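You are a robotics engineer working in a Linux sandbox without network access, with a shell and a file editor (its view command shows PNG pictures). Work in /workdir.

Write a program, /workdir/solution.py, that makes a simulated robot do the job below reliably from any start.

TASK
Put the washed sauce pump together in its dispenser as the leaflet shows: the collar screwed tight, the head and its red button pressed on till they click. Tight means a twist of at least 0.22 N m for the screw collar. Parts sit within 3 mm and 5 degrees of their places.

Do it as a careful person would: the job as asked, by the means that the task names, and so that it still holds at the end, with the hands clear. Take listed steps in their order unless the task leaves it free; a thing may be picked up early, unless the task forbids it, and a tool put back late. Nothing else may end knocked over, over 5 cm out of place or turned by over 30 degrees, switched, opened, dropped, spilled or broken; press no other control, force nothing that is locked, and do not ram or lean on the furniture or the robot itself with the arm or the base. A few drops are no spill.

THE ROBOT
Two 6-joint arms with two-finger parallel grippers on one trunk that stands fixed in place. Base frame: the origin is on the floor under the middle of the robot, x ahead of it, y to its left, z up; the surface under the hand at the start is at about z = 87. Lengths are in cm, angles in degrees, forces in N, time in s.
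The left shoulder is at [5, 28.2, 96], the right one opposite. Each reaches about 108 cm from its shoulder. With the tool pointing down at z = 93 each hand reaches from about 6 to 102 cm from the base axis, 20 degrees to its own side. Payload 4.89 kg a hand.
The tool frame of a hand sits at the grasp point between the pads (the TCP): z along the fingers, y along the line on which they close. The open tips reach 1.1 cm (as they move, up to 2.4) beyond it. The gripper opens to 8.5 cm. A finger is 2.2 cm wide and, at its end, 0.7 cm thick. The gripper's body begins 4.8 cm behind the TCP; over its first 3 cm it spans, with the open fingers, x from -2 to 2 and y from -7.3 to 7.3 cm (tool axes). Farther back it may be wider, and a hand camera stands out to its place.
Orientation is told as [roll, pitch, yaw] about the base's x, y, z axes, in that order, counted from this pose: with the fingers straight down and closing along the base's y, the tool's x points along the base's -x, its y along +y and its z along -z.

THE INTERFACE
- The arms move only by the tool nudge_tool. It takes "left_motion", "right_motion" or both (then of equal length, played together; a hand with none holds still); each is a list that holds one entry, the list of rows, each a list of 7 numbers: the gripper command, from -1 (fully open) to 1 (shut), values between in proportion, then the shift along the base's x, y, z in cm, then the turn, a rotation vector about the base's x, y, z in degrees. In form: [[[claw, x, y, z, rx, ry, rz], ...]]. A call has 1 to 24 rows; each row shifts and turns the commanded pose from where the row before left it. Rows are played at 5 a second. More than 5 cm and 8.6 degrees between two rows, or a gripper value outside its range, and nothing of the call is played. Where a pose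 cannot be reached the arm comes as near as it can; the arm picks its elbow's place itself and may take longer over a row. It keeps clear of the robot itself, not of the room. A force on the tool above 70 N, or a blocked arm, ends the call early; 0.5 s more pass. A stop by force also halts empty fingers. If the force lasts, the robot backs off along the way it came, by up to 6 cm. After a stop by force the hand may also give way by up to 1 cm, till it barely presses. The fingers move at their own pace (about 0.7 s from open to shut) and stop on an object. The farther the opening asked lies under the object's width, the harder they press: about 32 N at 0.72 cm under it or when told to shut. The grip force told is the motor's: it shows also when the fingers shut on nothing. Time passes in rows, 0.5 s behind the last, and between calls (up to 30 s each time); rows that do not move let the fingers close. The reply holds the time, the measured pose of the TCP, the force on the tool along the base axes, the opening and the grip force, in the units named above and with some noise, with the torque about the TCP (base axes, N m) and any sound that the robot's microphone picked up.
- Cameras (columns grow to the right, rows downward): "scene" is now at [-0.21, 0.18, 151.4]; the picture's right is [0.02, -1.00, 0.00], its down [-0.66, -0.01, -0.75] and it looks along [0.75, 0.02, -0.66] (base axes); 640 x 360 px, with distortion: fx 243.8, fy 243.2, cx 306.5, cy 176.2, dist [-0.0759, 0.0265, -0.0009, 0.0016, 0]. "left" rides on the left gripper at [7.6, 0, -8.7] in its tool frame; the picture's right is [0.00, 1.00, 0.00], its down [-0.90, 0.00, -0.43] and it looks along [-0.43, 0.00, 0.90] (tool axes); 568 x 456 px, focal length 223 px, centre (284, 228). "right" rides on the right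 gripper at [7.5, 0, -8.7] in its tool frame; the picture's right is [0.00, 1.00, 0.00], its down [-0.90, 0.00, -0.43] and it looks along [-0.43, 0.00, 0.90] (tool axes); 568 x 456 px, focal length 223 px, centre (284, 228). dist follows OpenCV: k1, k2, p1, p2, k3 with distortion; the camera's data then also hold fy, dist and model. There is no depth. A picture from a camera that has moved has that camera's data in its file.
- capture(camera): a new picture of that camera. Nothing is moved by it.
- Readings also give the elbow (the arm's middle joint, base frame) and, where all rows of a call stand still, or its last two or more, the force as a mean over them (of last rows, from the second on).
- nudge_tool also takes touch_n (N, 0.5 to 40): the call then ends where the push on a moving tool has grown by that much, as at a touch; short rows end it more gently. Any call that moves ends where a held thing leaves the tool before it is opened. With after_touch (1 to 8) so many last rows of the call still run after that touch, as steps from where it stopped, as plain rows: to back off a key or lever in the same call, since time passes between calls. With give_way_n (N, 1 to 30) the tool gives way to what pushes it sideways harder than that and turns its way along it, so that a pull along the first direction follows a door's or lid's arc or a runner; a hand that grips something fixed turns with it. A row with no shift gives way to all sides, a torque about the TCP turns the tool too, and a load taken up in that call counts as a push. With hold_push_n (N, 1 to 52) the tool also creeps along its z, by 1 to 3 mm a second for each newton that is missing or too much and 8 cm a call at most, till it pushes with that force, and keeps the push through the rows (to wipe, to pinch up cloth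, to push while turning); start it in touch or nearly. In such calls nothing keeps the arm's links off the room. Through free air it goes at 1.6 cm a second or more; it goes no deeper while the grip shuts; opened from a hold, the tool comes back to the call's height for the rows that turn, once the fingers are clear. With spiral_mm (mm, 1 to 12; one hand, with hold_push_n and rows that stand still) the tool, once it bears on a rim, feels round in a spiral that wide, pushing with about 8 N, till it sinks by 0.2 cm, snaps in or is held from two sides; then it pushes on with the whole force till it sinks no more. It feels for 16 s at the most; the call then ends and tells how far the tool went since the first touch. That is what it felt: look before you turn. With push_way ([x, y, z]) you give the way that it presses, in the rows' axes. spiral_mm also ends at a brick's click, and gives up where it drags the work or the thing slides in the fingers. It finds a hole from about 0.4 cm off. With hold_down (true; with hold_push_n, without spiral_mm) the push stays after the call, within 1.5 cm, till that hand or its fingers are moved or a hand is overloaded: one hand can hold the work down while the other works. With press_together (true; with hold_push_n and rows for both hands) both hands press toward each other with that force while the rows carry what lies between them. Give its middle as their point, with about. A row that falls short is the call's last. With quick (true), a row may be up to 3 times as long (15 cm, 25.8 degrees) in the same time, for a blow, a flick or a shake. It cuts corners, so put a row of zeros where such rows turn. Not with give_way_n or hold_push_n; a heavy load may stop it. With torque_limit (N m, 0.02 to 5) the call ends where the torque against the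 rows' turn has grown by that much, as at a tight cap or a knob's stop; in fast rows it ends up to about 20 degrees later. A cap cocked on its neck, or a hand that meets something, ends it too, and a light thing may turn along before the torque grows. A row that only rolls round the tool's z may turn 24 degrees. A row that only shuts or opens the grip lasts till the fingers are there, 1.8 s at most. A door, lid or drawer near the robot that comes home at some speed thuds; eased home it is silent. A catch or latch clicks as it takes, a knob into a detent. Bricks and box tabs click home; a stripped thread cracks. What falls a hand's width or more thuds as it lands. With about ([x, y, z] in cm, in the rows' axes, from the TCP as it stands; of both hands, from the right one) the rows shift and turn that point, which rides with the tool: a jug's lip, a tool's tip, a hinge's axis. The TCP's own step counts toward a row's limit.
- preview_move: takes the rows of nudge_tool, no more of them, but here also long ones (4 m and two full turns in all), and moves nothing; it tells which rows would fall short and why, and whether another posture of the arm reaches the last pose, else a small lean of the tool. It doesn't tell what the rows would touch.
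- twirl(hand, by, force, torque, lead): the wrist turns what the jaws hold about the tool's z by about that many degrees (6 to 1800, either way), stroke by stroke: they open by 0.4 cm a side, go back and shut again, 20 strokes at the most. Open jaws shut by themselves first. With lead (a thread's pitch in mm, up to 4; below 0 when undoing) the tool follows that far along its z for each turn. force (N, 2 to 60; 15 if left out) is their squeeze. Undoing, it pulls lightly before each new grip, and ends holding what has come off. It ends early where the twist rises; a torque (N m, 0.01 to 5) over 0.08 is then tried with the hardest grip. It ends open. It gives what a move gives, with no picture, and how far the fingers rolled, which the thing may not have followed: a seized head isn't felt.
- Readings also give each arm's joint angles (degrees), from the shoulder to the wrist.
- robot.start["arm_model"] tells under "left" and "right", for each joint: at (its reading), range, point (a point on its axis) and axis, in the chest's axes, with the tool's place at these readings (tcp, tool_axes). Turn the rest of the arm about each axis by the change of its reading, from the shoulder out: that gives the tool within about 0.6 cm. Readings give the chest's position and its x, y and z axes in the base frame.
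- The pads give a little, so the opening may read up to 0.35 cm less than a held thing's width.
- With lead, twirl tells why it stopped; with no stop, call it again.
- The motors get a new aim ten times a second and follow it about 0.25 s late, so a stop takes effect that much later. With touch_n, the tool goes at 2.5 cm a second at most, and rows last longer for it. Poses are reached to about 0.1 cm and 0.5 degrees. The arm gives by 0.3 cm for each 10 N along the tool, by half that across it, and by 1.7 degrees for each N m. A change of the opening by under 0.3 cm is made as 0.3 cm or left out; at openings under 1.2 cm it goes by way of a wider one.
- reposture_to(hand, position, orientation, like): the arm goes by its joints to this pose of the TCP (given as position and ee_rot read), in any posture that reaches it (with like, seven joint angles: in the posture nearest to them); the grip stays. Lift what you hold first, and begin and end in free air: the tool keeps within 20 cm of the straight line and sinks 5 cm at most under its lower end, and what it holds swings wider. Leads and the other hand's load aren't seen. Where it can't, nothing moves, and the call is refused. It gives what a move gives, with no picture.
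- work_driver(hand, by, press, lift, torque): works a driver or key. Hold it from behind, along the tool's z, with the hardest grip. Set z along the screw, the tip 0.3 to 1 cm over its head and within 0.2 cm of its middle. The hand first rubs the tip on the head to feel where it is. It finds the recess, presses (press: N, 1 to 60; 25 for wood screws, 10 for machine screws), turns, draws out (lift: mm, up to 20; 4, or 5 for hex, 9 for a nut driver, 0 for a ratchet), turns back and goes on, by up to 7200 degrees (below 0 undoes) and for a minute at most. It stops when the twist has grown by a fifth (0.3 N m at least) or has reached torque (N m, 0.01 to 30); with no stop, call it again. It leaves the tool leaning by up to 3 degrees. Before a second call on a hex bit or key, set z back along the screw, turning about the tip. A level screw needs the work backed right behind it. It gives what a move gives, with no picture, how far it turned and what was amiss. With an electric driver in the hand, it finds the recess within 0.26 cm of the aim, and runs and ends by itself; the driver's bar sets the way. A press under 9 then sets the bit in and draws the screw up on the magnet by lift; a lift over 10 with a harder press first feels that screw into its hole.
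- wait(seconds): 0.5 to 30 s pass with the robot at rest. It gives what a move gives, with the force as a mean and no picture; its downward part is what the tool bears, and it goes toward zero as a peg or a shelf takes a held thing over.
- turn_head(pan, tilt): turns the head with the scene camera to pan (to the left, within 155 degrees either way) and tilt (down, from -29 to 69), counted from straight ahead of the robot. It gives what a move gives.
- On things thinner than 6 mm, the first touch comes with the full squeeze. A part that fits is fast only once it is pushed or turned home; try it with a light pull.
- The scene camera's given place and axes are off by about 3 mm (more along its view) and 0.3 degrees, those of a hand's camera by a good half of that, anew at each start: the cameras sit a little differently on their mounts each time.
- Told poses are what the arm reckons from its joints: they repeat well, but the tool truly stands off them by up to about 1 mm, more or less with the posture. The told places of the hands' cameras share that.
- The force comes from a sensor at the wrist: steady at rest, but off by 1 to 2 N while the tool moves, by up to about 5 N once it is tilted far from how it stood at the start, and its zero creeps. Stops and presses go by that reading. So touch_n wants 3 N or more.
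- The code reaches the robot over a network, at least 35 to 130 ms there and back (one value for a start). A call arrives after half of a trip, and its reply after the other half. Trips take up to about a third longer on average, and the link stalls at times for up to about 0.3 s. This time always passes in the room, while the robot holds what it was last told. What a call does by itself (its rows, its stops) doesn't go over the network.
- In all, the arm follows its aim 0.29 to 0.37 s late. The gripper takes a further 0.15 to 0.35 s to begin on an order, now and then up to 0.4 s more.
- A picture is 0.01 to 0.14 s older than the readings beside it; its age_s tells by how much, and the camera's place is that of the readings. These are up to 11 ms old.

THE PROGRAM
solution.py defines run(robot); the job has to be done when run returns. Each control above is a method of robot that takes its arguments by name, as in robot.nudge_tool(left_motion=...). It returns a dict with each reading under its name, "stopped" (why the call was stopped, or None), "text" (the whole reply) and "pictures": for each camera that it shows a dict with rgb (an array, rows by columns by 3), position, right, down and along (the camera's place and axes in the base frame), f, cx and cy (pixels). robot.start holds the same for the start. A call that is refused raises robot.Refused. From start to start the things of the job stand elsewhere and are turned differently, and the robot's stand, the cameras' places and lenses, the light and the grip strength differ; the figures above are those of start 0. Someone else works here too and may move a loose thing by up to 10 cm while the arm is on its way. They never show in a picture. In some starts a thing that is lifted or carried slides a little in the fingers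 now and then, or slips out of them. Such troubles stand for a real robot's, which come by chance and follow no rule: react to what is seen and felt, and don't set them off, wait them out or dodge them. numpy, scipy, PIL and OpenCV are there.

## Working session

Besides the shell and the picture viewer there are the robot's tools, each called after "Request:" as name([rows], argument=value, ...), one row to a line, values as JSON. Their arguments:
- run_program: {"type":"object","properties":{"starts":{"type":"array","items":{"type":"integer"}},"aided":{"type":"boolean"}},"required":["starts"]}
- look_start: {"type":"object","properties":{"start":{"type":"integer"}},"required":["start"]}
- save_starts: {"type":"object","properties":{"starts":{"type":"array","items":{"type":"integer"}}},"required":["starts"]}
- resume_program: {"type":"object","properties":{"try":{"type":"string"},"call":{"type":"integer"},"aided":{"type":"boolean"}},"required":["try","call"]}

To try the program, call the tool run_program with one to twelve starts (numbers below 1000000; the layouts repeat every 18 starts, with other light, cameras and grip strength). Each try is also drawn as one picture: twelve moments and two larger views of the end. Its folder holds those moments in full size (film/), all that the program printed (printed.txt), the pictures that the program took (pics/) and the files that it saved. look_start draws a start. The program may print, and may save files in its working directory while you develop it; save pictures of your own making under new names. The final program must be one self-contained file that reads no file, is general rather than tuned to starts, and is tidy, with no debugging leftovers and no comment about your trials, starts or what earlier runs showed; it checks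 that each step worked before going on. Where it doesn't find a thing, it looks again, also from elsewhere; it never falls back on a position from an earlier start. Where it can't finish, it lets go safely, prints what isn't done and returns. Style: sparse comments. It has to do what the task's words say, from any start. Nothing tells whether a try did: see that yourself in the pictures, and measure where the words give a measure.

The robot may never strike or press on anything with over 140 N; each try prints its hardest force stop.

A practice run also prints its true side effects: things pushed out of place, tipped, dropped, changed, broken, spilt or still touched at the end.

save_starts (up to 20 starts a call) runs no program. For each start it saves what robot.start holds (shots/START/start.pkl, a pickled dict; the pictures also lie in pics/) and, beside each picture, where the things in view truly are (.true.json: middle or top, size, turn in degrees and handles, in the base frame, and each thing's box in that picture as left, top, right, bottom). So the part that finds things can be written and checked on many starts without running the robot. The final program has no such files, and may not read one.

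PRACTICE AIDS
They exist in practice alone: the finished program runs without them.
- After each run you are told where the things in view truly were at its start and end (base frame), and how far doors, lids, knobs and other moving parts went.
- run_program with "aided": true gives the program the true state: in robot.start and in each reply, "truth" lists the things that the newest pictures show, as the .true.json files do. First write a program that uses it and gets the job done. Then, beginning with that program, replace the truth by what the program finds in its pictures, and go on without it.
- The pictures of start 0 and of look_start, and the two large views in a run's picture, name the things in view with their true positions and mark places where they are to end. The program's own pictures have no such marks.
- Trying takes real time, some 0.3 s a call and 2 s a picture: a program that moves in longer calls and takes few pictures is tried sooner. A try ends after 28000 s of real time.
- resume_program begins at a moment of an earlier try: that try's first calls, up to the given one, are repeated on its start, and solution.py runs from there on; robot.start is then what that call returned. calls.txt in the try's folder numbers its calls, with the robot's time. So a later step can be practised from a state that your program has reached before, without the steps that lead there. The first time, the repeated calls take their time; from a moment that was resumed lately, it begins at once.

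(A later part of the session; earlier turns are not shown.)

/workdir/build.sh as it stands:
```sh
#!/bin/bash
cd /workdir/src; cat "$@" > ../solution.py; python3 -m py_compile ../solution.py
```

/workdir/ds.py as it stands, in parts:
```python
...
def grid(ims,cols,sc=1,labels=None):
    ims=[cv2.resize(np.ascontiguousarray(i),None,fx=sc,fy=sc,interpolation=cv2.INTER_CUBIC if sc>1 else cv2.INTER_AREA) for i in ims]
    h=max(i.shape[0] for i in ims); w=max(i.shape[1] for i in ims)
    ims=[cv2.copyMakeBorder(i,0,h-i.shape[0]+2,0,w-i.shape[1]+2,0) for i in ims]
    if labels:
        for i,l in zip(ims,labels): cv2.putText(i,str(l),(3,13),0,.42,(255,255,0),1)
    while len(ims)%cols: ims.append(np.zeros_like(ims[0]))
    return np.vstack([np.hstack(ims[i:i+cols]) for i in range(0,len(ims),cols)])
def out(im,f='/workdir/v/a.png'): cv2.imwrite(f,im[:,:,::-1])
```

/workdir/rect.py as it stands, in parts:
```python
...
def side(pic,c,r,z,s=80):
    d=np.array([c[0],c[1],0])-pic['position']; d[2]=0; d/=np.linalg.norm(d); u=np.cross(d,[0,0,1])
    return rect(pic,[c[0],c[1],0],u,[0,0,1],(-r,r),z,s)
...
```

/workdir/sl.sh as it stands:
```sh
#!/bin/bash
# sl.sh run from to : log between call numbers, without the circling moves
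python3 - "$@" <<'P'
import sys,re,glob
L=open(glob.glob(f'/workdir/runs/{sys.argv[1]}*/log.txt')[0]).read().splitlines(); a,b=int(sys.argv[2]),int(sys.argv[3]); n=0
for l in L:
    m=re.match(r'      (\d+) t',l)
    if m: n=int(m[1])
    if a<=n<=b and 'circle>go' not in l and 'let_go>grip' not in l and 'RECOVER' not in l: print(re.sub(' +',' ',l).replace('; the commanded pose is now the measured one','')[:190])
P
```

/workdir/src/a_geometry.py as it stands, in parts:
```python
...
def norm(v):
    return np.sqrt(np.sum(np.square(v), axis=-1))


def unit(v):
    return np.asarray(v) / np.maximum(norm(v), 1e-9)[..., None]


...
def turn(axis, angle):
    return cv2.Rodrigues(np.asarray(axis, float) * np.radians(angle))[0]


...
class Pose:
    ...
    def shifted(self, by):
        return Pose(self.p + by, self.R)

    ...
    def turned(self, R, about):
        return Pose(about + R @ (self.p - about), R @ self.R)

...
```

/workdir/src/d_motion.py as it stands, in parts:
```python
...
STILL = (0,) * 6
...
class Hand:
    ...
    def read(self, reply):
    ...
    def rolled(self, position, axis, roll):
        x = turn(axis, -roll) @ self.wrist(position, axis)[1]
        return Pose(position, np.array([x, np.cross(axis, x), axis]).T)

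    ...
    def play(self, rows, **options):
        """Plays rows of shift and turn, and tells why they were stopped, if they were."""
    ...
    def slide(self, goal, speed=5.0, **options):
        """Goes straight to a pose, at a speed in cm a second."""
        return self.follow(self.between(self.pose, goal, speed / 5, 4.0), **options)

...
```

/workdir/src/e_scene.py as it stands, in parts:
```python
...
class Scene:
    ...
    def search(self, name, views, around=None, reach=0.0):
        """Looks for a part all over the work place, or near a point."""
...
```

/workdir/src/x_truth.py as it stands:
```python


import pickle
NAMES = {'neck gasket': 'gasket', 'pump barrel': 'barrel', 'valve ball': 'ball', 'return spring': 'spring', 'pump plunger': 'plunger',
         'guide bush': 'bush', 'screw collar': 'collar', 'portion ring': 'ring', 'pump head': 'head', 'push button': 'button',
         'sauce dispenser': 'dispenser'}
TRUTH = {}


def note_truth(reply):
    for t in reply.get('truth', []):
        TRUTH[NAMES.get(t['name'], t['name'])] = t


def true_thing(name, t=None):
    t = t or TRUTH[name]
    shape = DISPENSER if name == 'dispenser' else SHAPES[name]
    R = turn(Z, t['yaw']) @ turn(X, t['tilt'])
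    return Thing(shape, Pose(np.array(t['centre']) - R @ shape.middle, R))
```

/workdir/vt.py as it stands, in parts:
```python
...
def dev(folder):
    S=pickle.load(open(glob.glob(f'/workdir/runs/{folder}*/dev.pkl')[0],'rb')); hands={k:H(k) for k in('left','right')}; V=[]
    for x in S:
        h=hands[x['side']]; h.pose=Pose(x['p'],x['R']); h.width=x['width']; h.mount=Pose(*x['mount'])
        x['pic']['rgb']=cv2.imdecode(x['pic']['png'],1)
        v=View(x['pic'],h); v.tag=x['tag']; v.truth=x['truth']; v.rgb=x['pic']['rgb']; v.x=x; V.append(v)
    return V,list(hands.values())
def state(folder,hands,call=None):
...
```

```bash
cd /workdir; ./sl.sh 022_start100 335 395; grep -v '^ ' runs/022_start100/printed.txt | head -30
```

```text
 dispenser [ 66. -10.41 87.78] [0. 0.09]
 sits collar True [-0. -0.01 -0.85] tilt 0.3 yaw -8.4 | true [ 0. 0. 100.] tilt 0 yaw 75.0
== fit ring call 340
 plan ring right cost 0.09 final True lean 0/0 open 4.50 hold [0. 0. 2.71]
 track ring True [ 66.51 -36.64 88.4 ] 0.52 err [0.01 0.06 0. ] tilt 0.0/0
 plan ring right cost 0.09 final True lean 0/0 open 4.50 hold [0. 0. 2.71]
 347 t827 close_in>go r [ 66.54 -36.72 95.06] [ 0. 0. -4.] w 4.52 F [-0.1 0. 0.8] Tz 0.01 
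 349 t831 fit>pick_up r [ 66.58 -36.73 90.53] [ 0. 0. -4.] w 4.52 F [0.6 0. 0.6] Tz 0.0 
 350 t833 pick_up>grip r [ 66.58 -36.73 90.54] [-0. 0. -4.] w 2.48 F [0.9 0. 0.7] Tz 0.0 
 351 t835 fit>pick_up r [ 66.57 -36.73 94.55] [-0. 0. -4.] w 2.48 F [ 0.8 -0.8 0. ] Tz -0.02 
 352 t839 line_up>go r [ 66.08 -10.32 112.42] [-0. 0. 15.] w 3.28 F [ 0.1 -0.9 0.5] Tz -0.01 ['heard: thud, thud']
DROP ring call 352 [ 0. 0. 25.]
 353 t841 go>grip r [ 66.09 -10.32 112.42] [-0. 0. 15.] w 1.68 F [ 0.4 -0.9 0.4] Tz 0.0 
 TROUBLE it slipped out of the fingers
 355 t844 recover>let_go r [ 66.05 -10.31 116.84] [-0. 0. 15.] w 2.6 F [ 0.6 -0.3 0.2] Tz -0.01 
 dispenser [ 65.99 -10.39 87.78] [-0.01 0.11]
 sits ring False None | true [-7.3 -2.2 88.4] tilt 0 yaw -57.0
 search ring [ 66.09 -10.32 112.42] True [ 58.69 -12.67 88.24] 0.45 err [-0.01 0.03 -0.16] tilt 4.7/0
 plan ring right cost 1.34 final True lean 5/10 open 4.50 hold [0.17 0.05 2.75]
 track ring True [ 58.73 -12.69 88.4 ] 0.51 err [0.03 0.01 0. ] tilt 0.0/0
 plan ring right cost 0.71 final True lean 0/0 open 4.50 hold [0. 0. 2.71]
 376 t893 close_in>go r [ 58.75 -12.79 94.93] [ 0. 0. 16.] w 4.52 F [ 0.3 -0.3 0.4] Tz 0.0 
 377 t894 close_in>go r [ 58.74 -12.8 94.93] [ 0. 0. 16.] w 4.52 F [ 0.3 -0.4 0.4] Tz 0.0 
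 379 t896 fit>pick_up r [ 58.78 -12.71 93.92] [ 0. 0. 16.] w 4.52 F [ 0.3 -0.6 1.3] Tz 0.0 TOUCH 
 TROUBLE the fingers met something on the way down
 381 t899 recover>let_go r [ 58.7 -12.75 98.46] [ 0. 0. 16.] w 5.44 F [ 0.7 -0.6 -0.1] Tz -0.02 
 plan ring right cost 0.71 final True lean 0/0 open 4.50 hold [0. 0. 2.71]
 track ring True [ 58.74 -12.69 88.4 ] 0.5 err [0.04 0.01 0. ] tilt 0.0/0
 plan ring right cost 0.70 final True lean 0/0 open 4.50 hold [0. 0. 2.71]
 389 t924 close_in>go r [ 58.72 -12.76 94.98] [-0. 0. 17.] w 4.52 F [ 0.1 -0.3 0.9] Tz 0.01 
 390 t924 close_in>go r [ 58.71 -12.77 95. ] [-0. 0. 17.] w 4.52 F [ 0. -0.5 0.7] Tz 0.01 
 392 t926 fit>pick_up r [ 58.74 -12.73 93.93] [-0. 0. 17.] w 4.52 F [ 0.6 -0.3 2.1] Tz 0.0 TOUCH 
 TROUBLE the fingers met something on the way down
 394 t930 recover>let_go r [ 58.75 -12.75 98.47] [-0. 0. 17.] w 5.44 F [ 1. -0.4 -0.2] Tz -0.01 
 plan ring right cost 0.70 final True lean 0/0 open 4.50 hold [0. 0. 2.71]
DROP spring call 116 [-2.  9. 21.]
spring: it slipped out of the fingers
DROP bush call 197 [-0. -0. 25.]
bush: it slipped out of the fingers
DROP collar call 265 [ 9. -2. 20.]
collar: it slipped out of the fingers
DROP ring call 352 [ 0.  0. 25.]
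ring: it slipped out of the fingers
ring: the fingers met something on the way down
ring: the fingers met something on the way down
ring: the fingers met something on the way down
ring: the fingers met something on the way down
ring: the fingers met something on the way down
ring: the fingers met something on the way down
ring: the fingers met something on the way down
ring: the fingers met something on the way down
Not done: fit the ring, fit the head, press the head, aim the head, fit the button, press the button
```

```bash
cd /workdir; grep -n 'spring' runs/022_start102/log.txt | head -40 | cut -c1-200; echo; ./sl.sh 022_start101 400 560 | grep -v 'go [lr] ' | head -90
```

```text
1:FAULTS {'bush', 'barrel', 'button', 'spring', 'head'} set() True 0.0
25:  search spring None True [62.32 29.5  90.05] 0.37 err [ 0.02 -0.    0.05] tilt 0.0/0
128:== fit spring call 132
129:  plan spring left cost 0.01 final True lean 0/0 open 4.10 hold [0.   0.   5.63]
133:  track spring True [62.34 29.51 90.05] 0.43 err [0.04 0.01 0.05] tilt 0.0/0
134:  plan spring left cost 0.01 final True lean 0/0 open 4.10 hold [0.   0.   5.63]
140:DROP spring call 144 [ 0.  0. 21.]
143:  RECOVER spring  145
147:  sits spring False None | true [12.7 18.6 88.9] tilt 90 yaw -68.0
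151:  search spring [ 56.03   4.56 108.94] False None None 
166:  search spring None True [68.79 23.   89.29] 0.29 err [ 0.09 -0.1   0.39] tilt 82.1/90
167:  plan spring left cost 4.51 final True lean 44/40 open 4.10 hold [-0.61  1.24  5.28]
174:  track spring True [68.73 23.17 89.  ] 0.23 err [0.03 0.07 0.1 ] tilt 79.1/90
175:  plan spring left cost 4.76 final True lean 24/60 open 4.10 hold [-0.9   1.55  4.26]
182:  RECOVER spring  196
188:  search spring [ 67.04  23.03 107.53] True [73.07 23.87 88.1 ] 0.23 err [0.67 0.07 0.1 ] tilt 89.5/90
190:  RECOVER spring  204
194:  RECOVER spring  206
198:  RECOVER spring  208
202:  RECOVER spring  210
206:  RECOVER spring  212
210:  RECOVER spring  214

 search head None False None None 
 419 t1006 go>park l [ 39.6 42.11 118.71] [0. 0. 7.] w 8.51 F [-0.3 -1.3 0.2] Tz -0.01 
 420 t1008 go>park l [ 38.02 47.89 120.02] [-0. 0. 34.] w 8.51 F [-0.4 -1.3 0.1] Tz 0.0 
 search head None True [ 34.79 -13.48 88.12] 0.49 err [-0.11 0.02 0.02] tilt 148.8/148
 plan head right cost 2.49 final False lean 18/50 open 5.40 hold [-0.24 0.24 -0.13]
 track head True [ 34.76 -13.52 88.18] 0.58 err [-0.14 -0.02 0.08] tilt 149.5/148
 plan head right cost 2.48 final False lean 18/50 open 5.40 hold [-0.24 0.24 -0.13]
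 441 t1115 fit>pick_up r [ 34.95 -16.2 90.29] [ 13. 12. -20.] w 5.44 F [ 0.5 -0.3 2.1] Tz 0.03 
 442 t1117 pick_up>grip r [ 34.95 -16.2 90.3 ] [ 13. 12. -20.] w 3.33 F [ 0.6 -0.2 2.4] Tz 0.03 
 443 t1119 fit>pick_up r [ 34.97 -16.18 94.28] [ 13. 12. -20.] w 3.33 F [ 0.1 -0.1 0.5] Tz 0.01 
 load head m 0.20>0.53 before err [-0.45 -0.01 0.08] tilt 89.7/83 after err [-0.24 0. 0.03] tilt 84.7/83 w 3.33 disp 0.40
SLID head call 445 before err [-0.45 -0.01 0.08] tilt 89.7/83 after err [-0.24 0. 0.03] tilt 84.7/83
 446 t1129 fit>set_down r [42.74 -2.76 92.75] [ 1. -45. 13.] w 3.33 F [0.5 0. 1.1] Tz 0.04 TOUCH 
 plan head left cost 4.13 final True lean 33/60 open 5.40 hold [-0.4 0.23 2.08]
 449 t1152 go>park r [ 37.93 -47.93 119.99] [ 0. 0. -35.] w 4.22 F [0.7 0.5 0.2] Tz -0.01 
 dispenser [60.95 -0.49 87.79] [-0.05 0.11]
 track head None None None 
 TROUBLE it is no longer where it was seen
 465 t1190 go>park l [ 38.87 41.18 117.76] [ 0. -0. 6.] w 8.51 F [ 0. -0.9 -0.1] Tz -0.01 
 466 t1192 go>park l [ 38.08 48.13 119.91] [ 0. -0. 34.] w 8.51 F [-0.3 -0.5 0. ] Tz 0.0 
 search head [44. -0.56 90.28] True [43.09 0.32 88.09] 0.43 err [-0.11 0.02 -0.11] tilt 94.2/95
 plan head left cost 1.62 final False lean 6/0 open 5.40 hold [-0.52 1.94 1.21]
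 474 t1236 go>park r [ 37.99 -47.91 120.11] [ 0. 0. -35.] w 8.51 F [1.6 0. 0. ] Tz -0.01 
 track head True [43.15 0.3 88.16] 0.42 err [-0.05 0. -0.04] tilt 95.0/95
 plan head left cost 1.63 final False lean 7/0 open 5.40 hold [-0.52 1.94 1.21]
 484 t1277 fit>pick_up l [43.67 -2.49 90.68] [ 4. 5. 13.] w 5.44 F [ 0.4 -0.5 0.5] Tz -0.01 
 485 t1279 pick_up>grip l [43.67 -2.54 90.97] [ 4. 5. 13.] w 3.37 F [ 0.9 -1.4 8.4] Tz -0.07 
 486 t1280 fit>pick_up l [43.69 -2.5 94.71] [ 4. 5. 13.] w 3.37 F [-0.3 -0.5 -0.3] Tz -0.03 
 load head m 0.28>0.39 before err [-0.09 0.09 0.01] tilt 90.2/97 after err [-0.04 0.06 -0.03] tilt 97.4/97 w 3.37 disp 0.00
SLID head call 488 before err [-0.09 0.09 0.01] tilt 90.2/97 after err [-0.04 0.06 -0.03] tilt 97.4/97
 489 t1288 fit>set_down l [42.12 -2.24 91.52] [ -0. -7. -30.] w 3.37 F [-0.5 -0.9 0.9] Tz 0.0 TOUCH 
 plan head left cost 5.23 final True lean 49/50 open 5.40 hold [-1.29 1.29 2.93]
 track head None None None 
 TROUBLE it is no longer where it was seen
 500 t1324 go>park l [ 38.86 41.02 117.71] [ 0. -0. 6.] w 8.51 F [ 0.1 -1.2 0.4] Tz -0.01 
 501 t1326 go>park l [ 38. 47.95 120.11] [ 0. 0. 35.] w 8.51 F [ 0. -1.4 0.1] Tz -0.02 
 search head [44.05 -0.43 88.56] True [43.52 0.03 88.06] 0.42 err [-0.18 0.03 -0.14] tilt 95.5/95
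 plan head left cost 6.48 final True lean 58/40 open 5.40 hold [-0.95 1.65 3.16]
 509 t1363 go>park r [ 38.02 -48.05 120.04] [ -0. 0. -35.] w 8.51 F [1. 0.8 0.2] Tz -0.01 
 track head True [43.59 0.02 88.21] 0.44 err [-0.11 0.02 0.01] tilt 96.2/95
 plan head left cost 6.49 final True lean 58/40 open 4.60 hold [-0.82 1.41 3.38]
 520 t1399 fit>pick_up l [43.44 -3.74 90.13] [ 31. 53. -13.] w 4.62 F [ 2.5 -0.4 3.1] Tz 0.21 
 521 t1401 pick_up>grip l [43.45 -3.75 90.12] [ 31. 53. -14.] w 3.26 F [ 2.6 -0.4 3.6] Tz 0.21 
 522 t1402 fit>pick_up l [43.44 -3.73 94.15] [ 31. 53. -14.] w 3.26 F [ 1.8 -0.4 1.8] Tz 0.14 
 load head m 0.21>0.53 before err [ 0.01 0.09 -0.14] tilt 0.1/1 after err [-0.06 0.05 -0.02] tilt 0.8/1 w 3.26 disp 0.48
 526 t1413 fit>put_on l [ 62.36 0.58 111.13] [ 2. -39. -146.] w 3.26 F [-1.1 -0.9 1.5] Tz 0.02 
 527 t1414 fit>put_on l [ 62.45 0.45 111.04] [ 1. -39. -145.] w 3.26 F [-1. -0.8 1.4] Tz 0.03 
 528 t1417 fit>put_on l [ 62.45 0.48 110.31] [ 1. -39. -145.] w 3.26 F [-0.9 -1. 2.6] Tz 0.0 TOUCH 
 dispenser [60.96 -0.48 87.79] [-0.04 0.02]
 sits head False None | true [ 4.3 -13.7 89. ] tilt 95 yaw -100.0
 537 t1437 go>park l [ 38.1 48.04 120.06] [ 0. -0. 35.] w 8.51 F [-0.1 -1. 0.5] Tz -0.01 
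 search head [ 60.95 -0.49 105.94] True [ 65.18 -14.16 89.06] 0.74 err [-0.12 0.04 0.06] tilt 94.3/95
 plan head right cost 1.93 final False lean 7/10 open 5.40 hold [-0.51 1.91 0.65]
 dispenser [60.9 -0.49 87.79] [-0.1 0.01]
 track head True [ 65.22 -14.14 89.06] 0.72 err [-0.08 0.06 0.06] tilt 95.0/95
 plan head right cost 1.90 final False lean 7/10 open 5.40 hold [-0.51 1.91 0.65]
 558 t1519 fit>pick_up r [ 66.43 -11.55 91.66] [ -5. 5. -12.] w 5.44 F [ 0.8 -1. 0.3] Tz -0.04 
 559 t1522 pick_up>grip r [ 66.43 -11.54 91.68] [ -5. 5. -12.] w 3.37 F [ 0.8 -0.9 0.2] Tz -0.03 
 560 t1523 fit>pick_up r [ 66.39 -11.56 95.66] [ -5. 5. -12.] w 3.37 F [ 1.3 -1.2 -0.6] Tz -0.06 
```

```bash
cd /workdir; cat > t18.py <<'E'
from vt import *
V,hands=dev('022_start100')
for v in V:
    if 370<=v.x['call']<=380: print(v.x['call'],v.x['why'],v.tool.p)
v=[v for v in V if v.x['call']==378][0]
im=cv2.imread('runs/022_start100/film/11_1108s.png')[:,:,::-1]
print(im.shape)
out(grid([v.rgb[::-1,::-1],cv2.resize(im,(568,456))],2))
sc=state('022_start100',hands,379)
print({n:t.middle for n,t in sc.loose.items()},{n:t.pose.p for n,t in sc.fitted.items()})
E
python3 t18.py; cat ds.py | head -30
```

```text
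372 close_in [ 58.75 -12.62  98.16]
375 close_in [ 55.71 -12.63 101.36]
378 close_in [ 58.74 -12.8   94.93]
(400, 640, 3)
{'button': array([60.53, -0.5 , 88.48]), 'head': array([ 79.2 , -34.47,  89.35]), 'ring': array([ 58.73, -12.69,  88.4 ])} {'gasket': array([ 65.96, -10.38,  98.52]), 'barrel': array([ 65.9 , -10.46,  91.03]), 'plunger': array([ 65.9 , -10.34,  97.93]), 'bush': array([ 65.92, -10.31,  99.97]), 'collar': array([ 65.98, -10.4 ,  97.78])}
import pickle,cv2,numpy as np,glob
def load(s):
    f=sorted(glob.glob(f'/workdir/runs/*_start{s}/shots.pkl'))[-1]
    S=pickle.load(open(f,'rb'))
    for x in S: x['pic']['rgb']=cv2.imdecode(x['pic']['png'],1)
    return S
def grid(ims,cols,sc=1,labels=None):
    ims=[cv2.resize(np.ascontiguousarray(i),None,fx=sc,fy=sc,interpolation=cv2.INTER_CUBIC if sc>1 else cv2.INTER_AREA) for i in ims]
    h=max(i.shape[0] for i in ims); w=max(i.shape[1] for i in ims)
    ims=[cv2.copyMakeBorder(i,0,h-i.shape[0]+2,0,w-i.shape[1]+2,0) for i in ims]
    if labels:
        for i,l in zip(ims,labels): cv2.putText(i,str(l),(3,13),0,.42,(255,255,0),1)
    while len(ims)%cols: ims.append(np.zeros_like(ims[0]))
    return np.vstack([np.hstack(ims[i:i+cols]) for i in range(0,len(ims),cols)])
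def out(im,f='/workdir/v/a.png'): cv2.imwrite(f,im[:,:,::-1])
```

View /workdir/v/a.png

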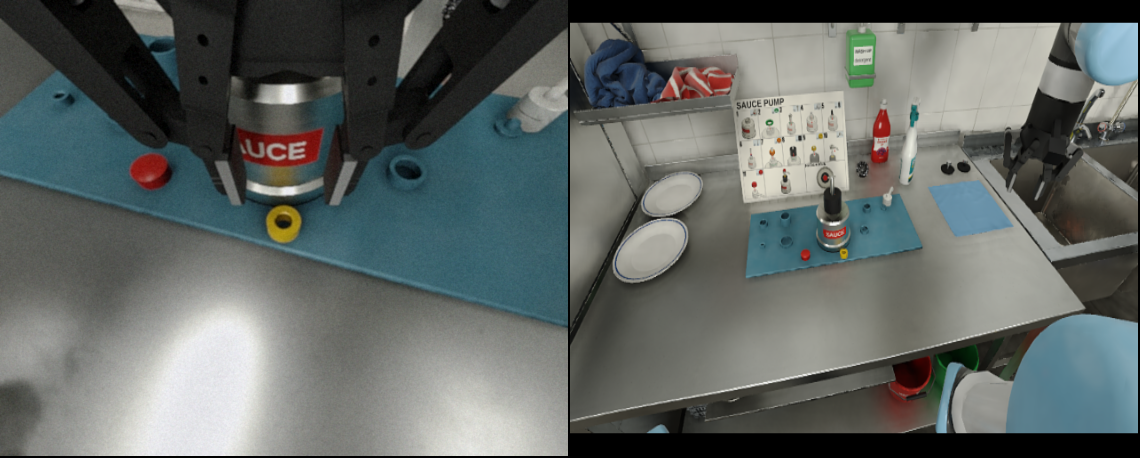

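```bash
cd /workdir; cat > src/x_probe.py <<'E'


np.set_printoptions(precision=2, suppress=True, linewidth=220)
def run(robot):
    h = Hand(robot, 'right'); h.opening = 4.5
    axis = np.array([66.0, -10.5, 0])
    start = h.pose
    way = unit((start.p - axis) * [1, 1, 0])
    for yaw, outs in ((0, (0, 0.4, 0.8, 1.2, 1.8)), (35, (0, 0.8, 1.6, 2.4))):
        for out in outs:
            top = start.turned(turn(Z, yaw), start.p).shifted(out * way + 3 * Z)
            h.slide(h.pose.shifted((top.p[2] - h.pose.p[2]) * Z)); h.slide(top, rest=3)
            f0, t0 = h.force, h.torque
            stopped = h.slide(top.shifted(-6 * Z), 1.0, touch_n=4)
            if stopped:
                h.play([STILL] * 8, hold_push_n=8)
            F, T = h.force - f0, h.torque - t0
            print(yaw, round(float(norm((h.pose.p - axis)[:2])), 2), bool(stopped), h.pose.p, 'F', F, 'T', T, 'lever', np.array([-T[1], T[0]]) / F[2] * 100 if stopped else '')
            if not stopped:
                break
    h.slide(h.pose.shifted(5 * Z))
E
./build.sh a_geometry.py b_parts.py c_vision.py d_motion.py x_probe.py; sed -n 376,381p runs/022_start100/calls.txt | cut -c1-150
```

```text
376 893.2 s nudge_tool
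377 894.1 s nudge_tool
378 894.2 s capture
379 895.9 s nudge_tool
380 897.7 s nudge_tool
381 899.4 s nudge_tool
```

Request:
resume_program(try="022_start100", call=378, aided=true)

```text
start 100: the program ran to its end; ended at 950 s after 21 calls; force stops 0; side effects: none; picture: runs/023_start100/film.png
truly, at the start (base frame, cm): neck gasket middle [66.5, 5.5, 88.7], turned -90.0 degrees; pump barrel middle [75.0, 5.5, 92.7], turned -90.0 degrees; valve ball middle [68.2, 11.6, 88.6], turned 104.0 degrees; return spring middle [61.7, 7.6, 90.0], turned 170.0 degrees; pump plunger middle [75.0, -24.5, 92.5], turned -90.0 degrees; guide bush middle [76.7, -2.9, 88.7], turned 59.0 degrees; portion ring middle [66.5, -36.7, 88.4], turned -90.0 degrees; screw collar middle [77.8, -11.1, 90.1], turned -129.0 degrees; pump head middle [79.3, -34.5, 89.3], turned -35.0 degrees; push button middle [60.5, -0.5, 88.5], turned -90.0 degrees; sauce dispenser middle [66.0, -10.5, 93.4], turned -90.0 degrees; sanitiser spray middle [90.0, -45.5, 100.5], turned -30.0 degrees; sauce pump parts board middle [69.0, -10.5, 88.6], turned -90.0 degrees; dish cloth middle [71.0, -64.5, 87.1], its own corners [[59.1, -52.7, 87.4], [59.1, -76.4, 87.2], [83.0, -76.4, 87.1], [83.0, -52.6, 87.3]], 100% lying open
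truly, at the end (base frame, cm): neck gasket middle [66.0, -10.5, 99.0], turned -102.0 degrees; pump barrel middle [65.9, -10.4, 95.9], turned -110.0 degrees; valve ball middle [66.0, -10.5, 92.2], turned 101.0 degrees; return spring middle [65.9, -10.4, 95.5], turned -175.0 degrees; pump plunger middle [66.0, -10.4, 102.5], turned -77.0 degrees; guide bush middle [66.0, -10.4, 100.9], turned 13.0 degrees; portion ring middle [58.7, -12.7, 88.4], turned -57.0 degrees; screw collar middle [66.0, -10.5, 100.0], turned 75.0 degrees; pump head middle [79.3, -34.5, 89.3], turned -35.0 degrees; push button middle [60.5, -0.5, 88.5], turned -90.0 degrees; sauce dispenser middle [66.0, -10.5, 93.4], turned -90.0 degrees; sauce pump parts board middle [69.0, -10.5, 88.6], turned -90.0 degrees; sauce pump leaflet middle [96.8, 0.7, 100.3], turned -91.0 degrees; sanitiser spray trigger middle [86.8, -43.7, 109.5], turned to -0.0 degrees (shut 0.0, open 20.0)
truly, parts that move: detergent pump head slides from 0 (shut) to 18 (open) mm: -0 at the start, -0 to -0 on the way, -0 at the end; sanitiser spray trigger turns from 0 (shut) to 20 (open) degrees: -0 at the start, -0 to -0 on the way, -0 at the end
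0 7.52 True [ 58.84 -12.79  93.9 ] F [0.7 1.3 7.2] T [-0.03 -0.25  0.02] lever [ 3.47 -0.42]
0 7.91 True [ 58.46 -12.89  93.9 ] F [ 0.4 -1.6  8. ] T [ 0.25 -0.36 -0.02] lever [4.5  3.12]
0 8.43 False [ 57.97 -13.07  91.94] F [-0.8  0.1  0.4] T [-0.03 -0.12  0.03] lever 
35 7.62 True [ 58.74 -12.82  94.76] F [-4.9 -0.6  7.7] T [-0.07 -0.35 -0.07] lever [ 4.55 -0.91]
35 8.36 False [ 58.03 -13.01  91.85] F [-1.  -0.2  0.4] T [ 0.01 -0.14  0.02] lever
```

```bash
cd /workdir; cat > src/x_probe.py <<'E'


np.set_printoptions(precision=2, suppress=True, linewidth=220)
def run(robot):
    h = Hand(robot, 'right'); h.opening = 4.5
    l = Hand(robot, 'left')
    h.read(robot.wait(seconds=2))
    f0, t0 = h.force, h.torque
    h.slide(h.pose.shifted(-3 * Z), 1.0, touch_n=4)
    h.play([STILL] * 8, hold_push_n=18, hold_down=True)
    for k in range(3):
        h.read(robot.wait(seconds=2))
        F, T = h.force - f0, h.torque - t0
        print(h.pose.p, 'F', F, 'T', T, 'lever', np.array([-T[1], T[0]]) / F[2] * 100)
    l.read(robot.wait(seconds=0.5))
    goal = l.rolled(np.array([56.0, 10, 104]), unit([0, -0.75, -0.66]), 0)
    for roll in range(-150, 151, 10):
        g = l.rolled(goal.p, goal.z, roll)
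        if g.x[2] < goal.x[2]: goal = g
    l.slide(l.rolled(np.array([50.0, 18, 116]), goal.z, l.roll(goal)), 12, rest=1)
    l.slide(goal, 8, rest=2)
    cv2.imwrite('side.png', robot.capture(camera='left')['pictures']['left']['rgb'][:, :, ::-1])
E
./build.sh a_geometry.py b_parts.py c_vision.py d_motion.py x_probe.py
```

```text
(no output)
```

Request:
resume_program(try="022_start100", call=378)

```text
start 100: the program ran to its end; ended at 920 s after 11 calls; force stops 0; side effects: pump collar is still touched; picture: runs/024_start100/film.png
truly, at the start (base frame, cm): neck gasket middle [66.5, 5.5, 88.7], turned -90.0 degrees; pump barrel middle [75.0, 5.5, 92.7], turned -90.0 degrees; valve ball middle [68.2, 11.6, 88.6], turned 104.0 degrees; return spring middle [61.7, 7.6, 90.0], turned 170.0 degrees; pump plunger middle [75.0, -24.5, 92.5], turned -90.0 degrees; guide bush middle [76.7, -2.9, 88.7], turned 59.0 degrees; portion ring middle [66.5, -36.7, 88.4], turned -90.0 degrees; screw collar middle [77.8, -11.1, 90.1], turned -129.0 degrees; pump head middle [79.3, -34.5, 89.3], turned -35.0 degrees; push button middle [60.5, -0.5, 88.5], turned -90.0 degrees; sauce dispenser middle [66.0, -10.5, 93.4], turned -90.0 degrees; sanitiser spray middle [90.0, -45.5, 100.5], turned -30.0 degrees; sauce pump parts board middle [69.0, -10.5, 88.6], turned -90.0 degrees; dish cloth middle [71.0, -64.5, 87.1], its own corners [[59.1, -52.7, 87.4], [59.1, -76.4, 87.2], [83.0, -76.4, 87.1], [83.0, -52.6, 87.3]], 100% lying open
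truly, at the end (base frame, cm): pump plunger middle [65.9, -10.4, 102.5], turned -77.0 degrees; portion ring middle [58.7, -12.7, 88.4], turned -57.0 degrees; screw collar middle [66.0, -10.5, 100.0], turned 75.0 degrees; pump head middle [79.3, -34.5, 89.3], turned -35.0 degrees; push button middle [60.5, -0.5, 88.5], turned -90.0 degrees; sauce dispenser middle [66.0, -10.5, 93.4], turned -90.0 degrees; sauce pump parts board middle [69.0, -10.5, 88.6], turned -90.0 degrees; steel scourer middle [95.0, -27.5, 89.1]; sauce pump leaflet middle [96.8, 0.7, 100.3], turned -91.0 degrees; sanitiser spray trigger middle [86.8, -43.7, 109.5], turned to -0.0 degrees (shut 0.0, open 20.0)
truly, parts that move: sanitiser spray trigger turns from 0 (shut) to 20 (open) degrees: -0 at the start, -0 to -0 on the way, -0 at the end
[ 58.95 -12.73  93.79] F [ 2.3  0.2 16.6] T [ 0.2  -0.5  -0.01] lever [3.01 1.2 ]
[ 58.95 -12.73  93.79] F [ 2.5  0.2 16.8] T [ 0.19 -0.46 -0.02] lever [2.74 1.13]
[ 58.95 -12.73  93.79] F [ 2.3  0.  16.5] T [ 0.22 -0.49 -0.02] lever [2.97 1.33]
```

```bash
cd /workdir; python3 -c "
import cv2
i=cv2.imread('runs/024_start100/side.png')[::-1,::-1]
cv2.imwrite('v/a.png',cv2.resize(i,None,fx=2,fy=2,interpolation=cv2.INTER_CUBIC))"
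```

```text
(no output)
```

View /workdir/v/a.png

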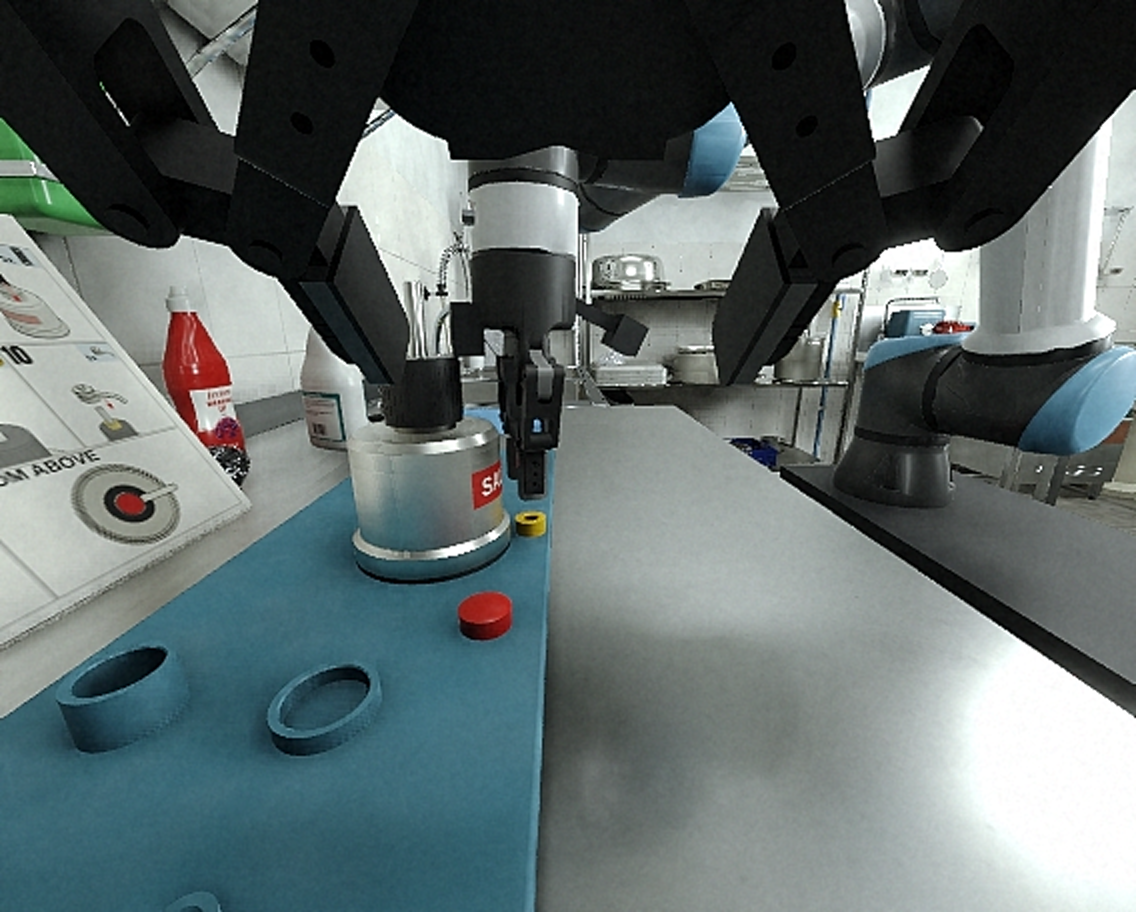

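```bash
cd /workdir; grep -h -B2 'press_held.*snap' runs/02[01]*/log.txt | grep -v '^--' | awk '{print}' | python3 -c "
import sys,re
L=sys.stdin.read().splitlines()
for i,l in enumerate(L):
    if 'snap' in l:
        print([re.search(r'F \[(.*?)\]',x)[1].split()[2] for x in L[i-2:i+1]], re.search(r' w (\S+)',l)[1], end=' | ')
"; echo; ./sl.sh 022_start104 345 375 | grep -v 'go [lr] '; ./sl.sh 021 330 400 | grep -E 'press_held|put_on' | head -40
```

```text
['15.8', '18.5', '14.8'] 3.36 | ['3.7', '7.6', '11.1'] 3.0 | ['17.', '19.5', '16.9'] 3.37 | ['3.6', '7.2', '9.7'] 2.96 | ['14.6', '18.6', '14.2'] 3.37 | ['4.', '7.9', '10.3'] 2.99 | ['14.2', '17.8', '13.2'] 3.36 | ['1.9', '4.5', '6.9'] 3.0 | ['17.7', '19.5', '16.5'] 3.35 | ['4.8', '8.4', '10.4'] 3.0 | ['15.3', '18.3', '15.8'] 3.39 | ['7.5', '9.8', '12.'] 3.0 | ['17.2', '19.5', '17.5'] 3.36 | ['4.5', '8.4', '11.'] 2.95 | ['17.4', '19.9', '16.5'] 3.4 | ['4.7', '8.6', '11.1'] 3.0 | ['18.1', '20.8', '17.1'] 3.41 | ['4.9', '9.', '11.5'] 3.0 | ['16.9', '19.7', '17.3'] 3.33 | ['5.1', '9.3', '11.6'] 3.01 | ['16.7', '18.2', '14.8'] 3.37 | ['3.8', '7.8', '9.7'] 3.0 | ['16.', '17.9', '14.3'] 3.4 | ['3.7', '7.9', '10.2'] 2.99 | ['18.', '20.1', '16.6'] 3.39 | ['5.3', '9.', '10.'] 3.01 | ['14.6', '17.6', '12.8'] 3.36 | ['5.2', '9.2', '11.4'] 2.99 | ['15.5', '17.9', '14.1'] 3.36 | ['4.2', '8.', '9.5'] 3.01 | ['13.8', '16.5', '13.6'] 3.35 | ['3.8', '8.2', '10.8'] 2.99 | ['15.1', '17.4', '13.3'] 3.4 | ['4.2', '8.2', '10.8'] 2.96 | ['18.', '20.2', '16.4'] 3.39 | ['4.6', '9.', '11.5'] 2.94 | 
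 track head True [ 75.31 -24.47 88.78] 0.62 err [ 0.01 0.03 -0.02] tilt 6.3/7
 plan head right cost 0.86 final True lean 5/10 open 5.40 hold [-0.08 0.05 2.93]
 352 t839 fit>pick_up r [ 72.84 -24.8 90.44] [ -2. -4. -20.] w 5.42 F [ 0.1 -0.5 0.3] Tz 0.03 
 353 t841 pick_up>grip r [ 72.84 -24.81 90.44] [ -2. -4. -20.] w 3.41 F [ 0. -0.4 0.2] Tz 0.03 
 354 t842 fit>pick_up r [ 72.81 -24.8 94.4 ] [ -2. -4. -20.] w 3.41 F [ 0.6 -0.3 -1. ] Tz -0.01 
 load head m 0.22>0.30 before err [0.05 0.16 0.02] tilt 0.4/1 after err [-0.15 -0.07 -0.31] tilt 3.5/1 w 3.41 disp 0.70
 358 t851 fit>put_on r [ 56.36 -0.09 110.86] [ -0. -14. -131.] w 3.41 F [ 0.1 -1.2 0. ] Tz -0.02 
 359 t852 fit>put_on r [ 56.32 -0.08 110.76] [ -0. -14. -131.] w 3.41 F [ 0.2 -1.6 -0.5] Tz -0.03 
 360 t856 fit>put_on r [ 56.3 -0.11 109.74] [ -0. -14. -131.] w 3.41 F [-0.3 -1.3 0.7] Tz -0.02 TOUCH 
 dispenser [56.09 -0.43 87.79] [0.09 0.07]
 sits head False None | true [ -5.2 -14.8 88.9] tilt 148 yaw -103.0
 search head [ 56.06 -0.43 105.94] True [ 50.84 -15.27 88.98] 0.74 err [0.04 0.03 0.08] tilt 148.1/148
 plan head right cost 2.68 final False lean 18/40 open 5.40 hold [-0.25 0.94 -0.38]
 338 t754 fit>put_on l [ 56.09 -0.48 112.3 ] [ 0. 0. -30.] w 2.99 F [0.3 0.5 0. ] Tz -0.01 
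 339 t755 fit>put_on l [ 55.96 -0.59 112.17] [ 0. 0. -30.] w 2.99 F [ 0.8 -0.7 -0.1] Tz 0.0 
 340 t759 fit>put_on l [ 55.99 -0.6 111.14] [ 0. -0. -30.] w 2.99 F [ 0.4 -0.2 0.5] Tz -0.01 TOUCH 
 341 t760 fit>press_held l [ 55.99 -0.61 111.12] [ 0. -1. -30.] w 2.99 F [0.5 0. 3.7] Tz -0.01 
 342 t761 fit>press_held l [ 56. -0.61 111.1 ] [ 0. -1. -30.] w 2.99 F [0.5 0.1 7.9] Tz -0.01 
 343 t762 fit>press_held l [ 56.02 -0.58 111. ] [ 0. -1. -30.] w 2.99 F [ 0.3 0. 10.2] Tz -0.01 ['heard: snap']
 344 t764 fit>press_held l [ 56.03 -0.57 111. ] [ 0. -1. -30.] w 2.99 F [ 0.4 -0.5 3.9] Tz -0.02 
```

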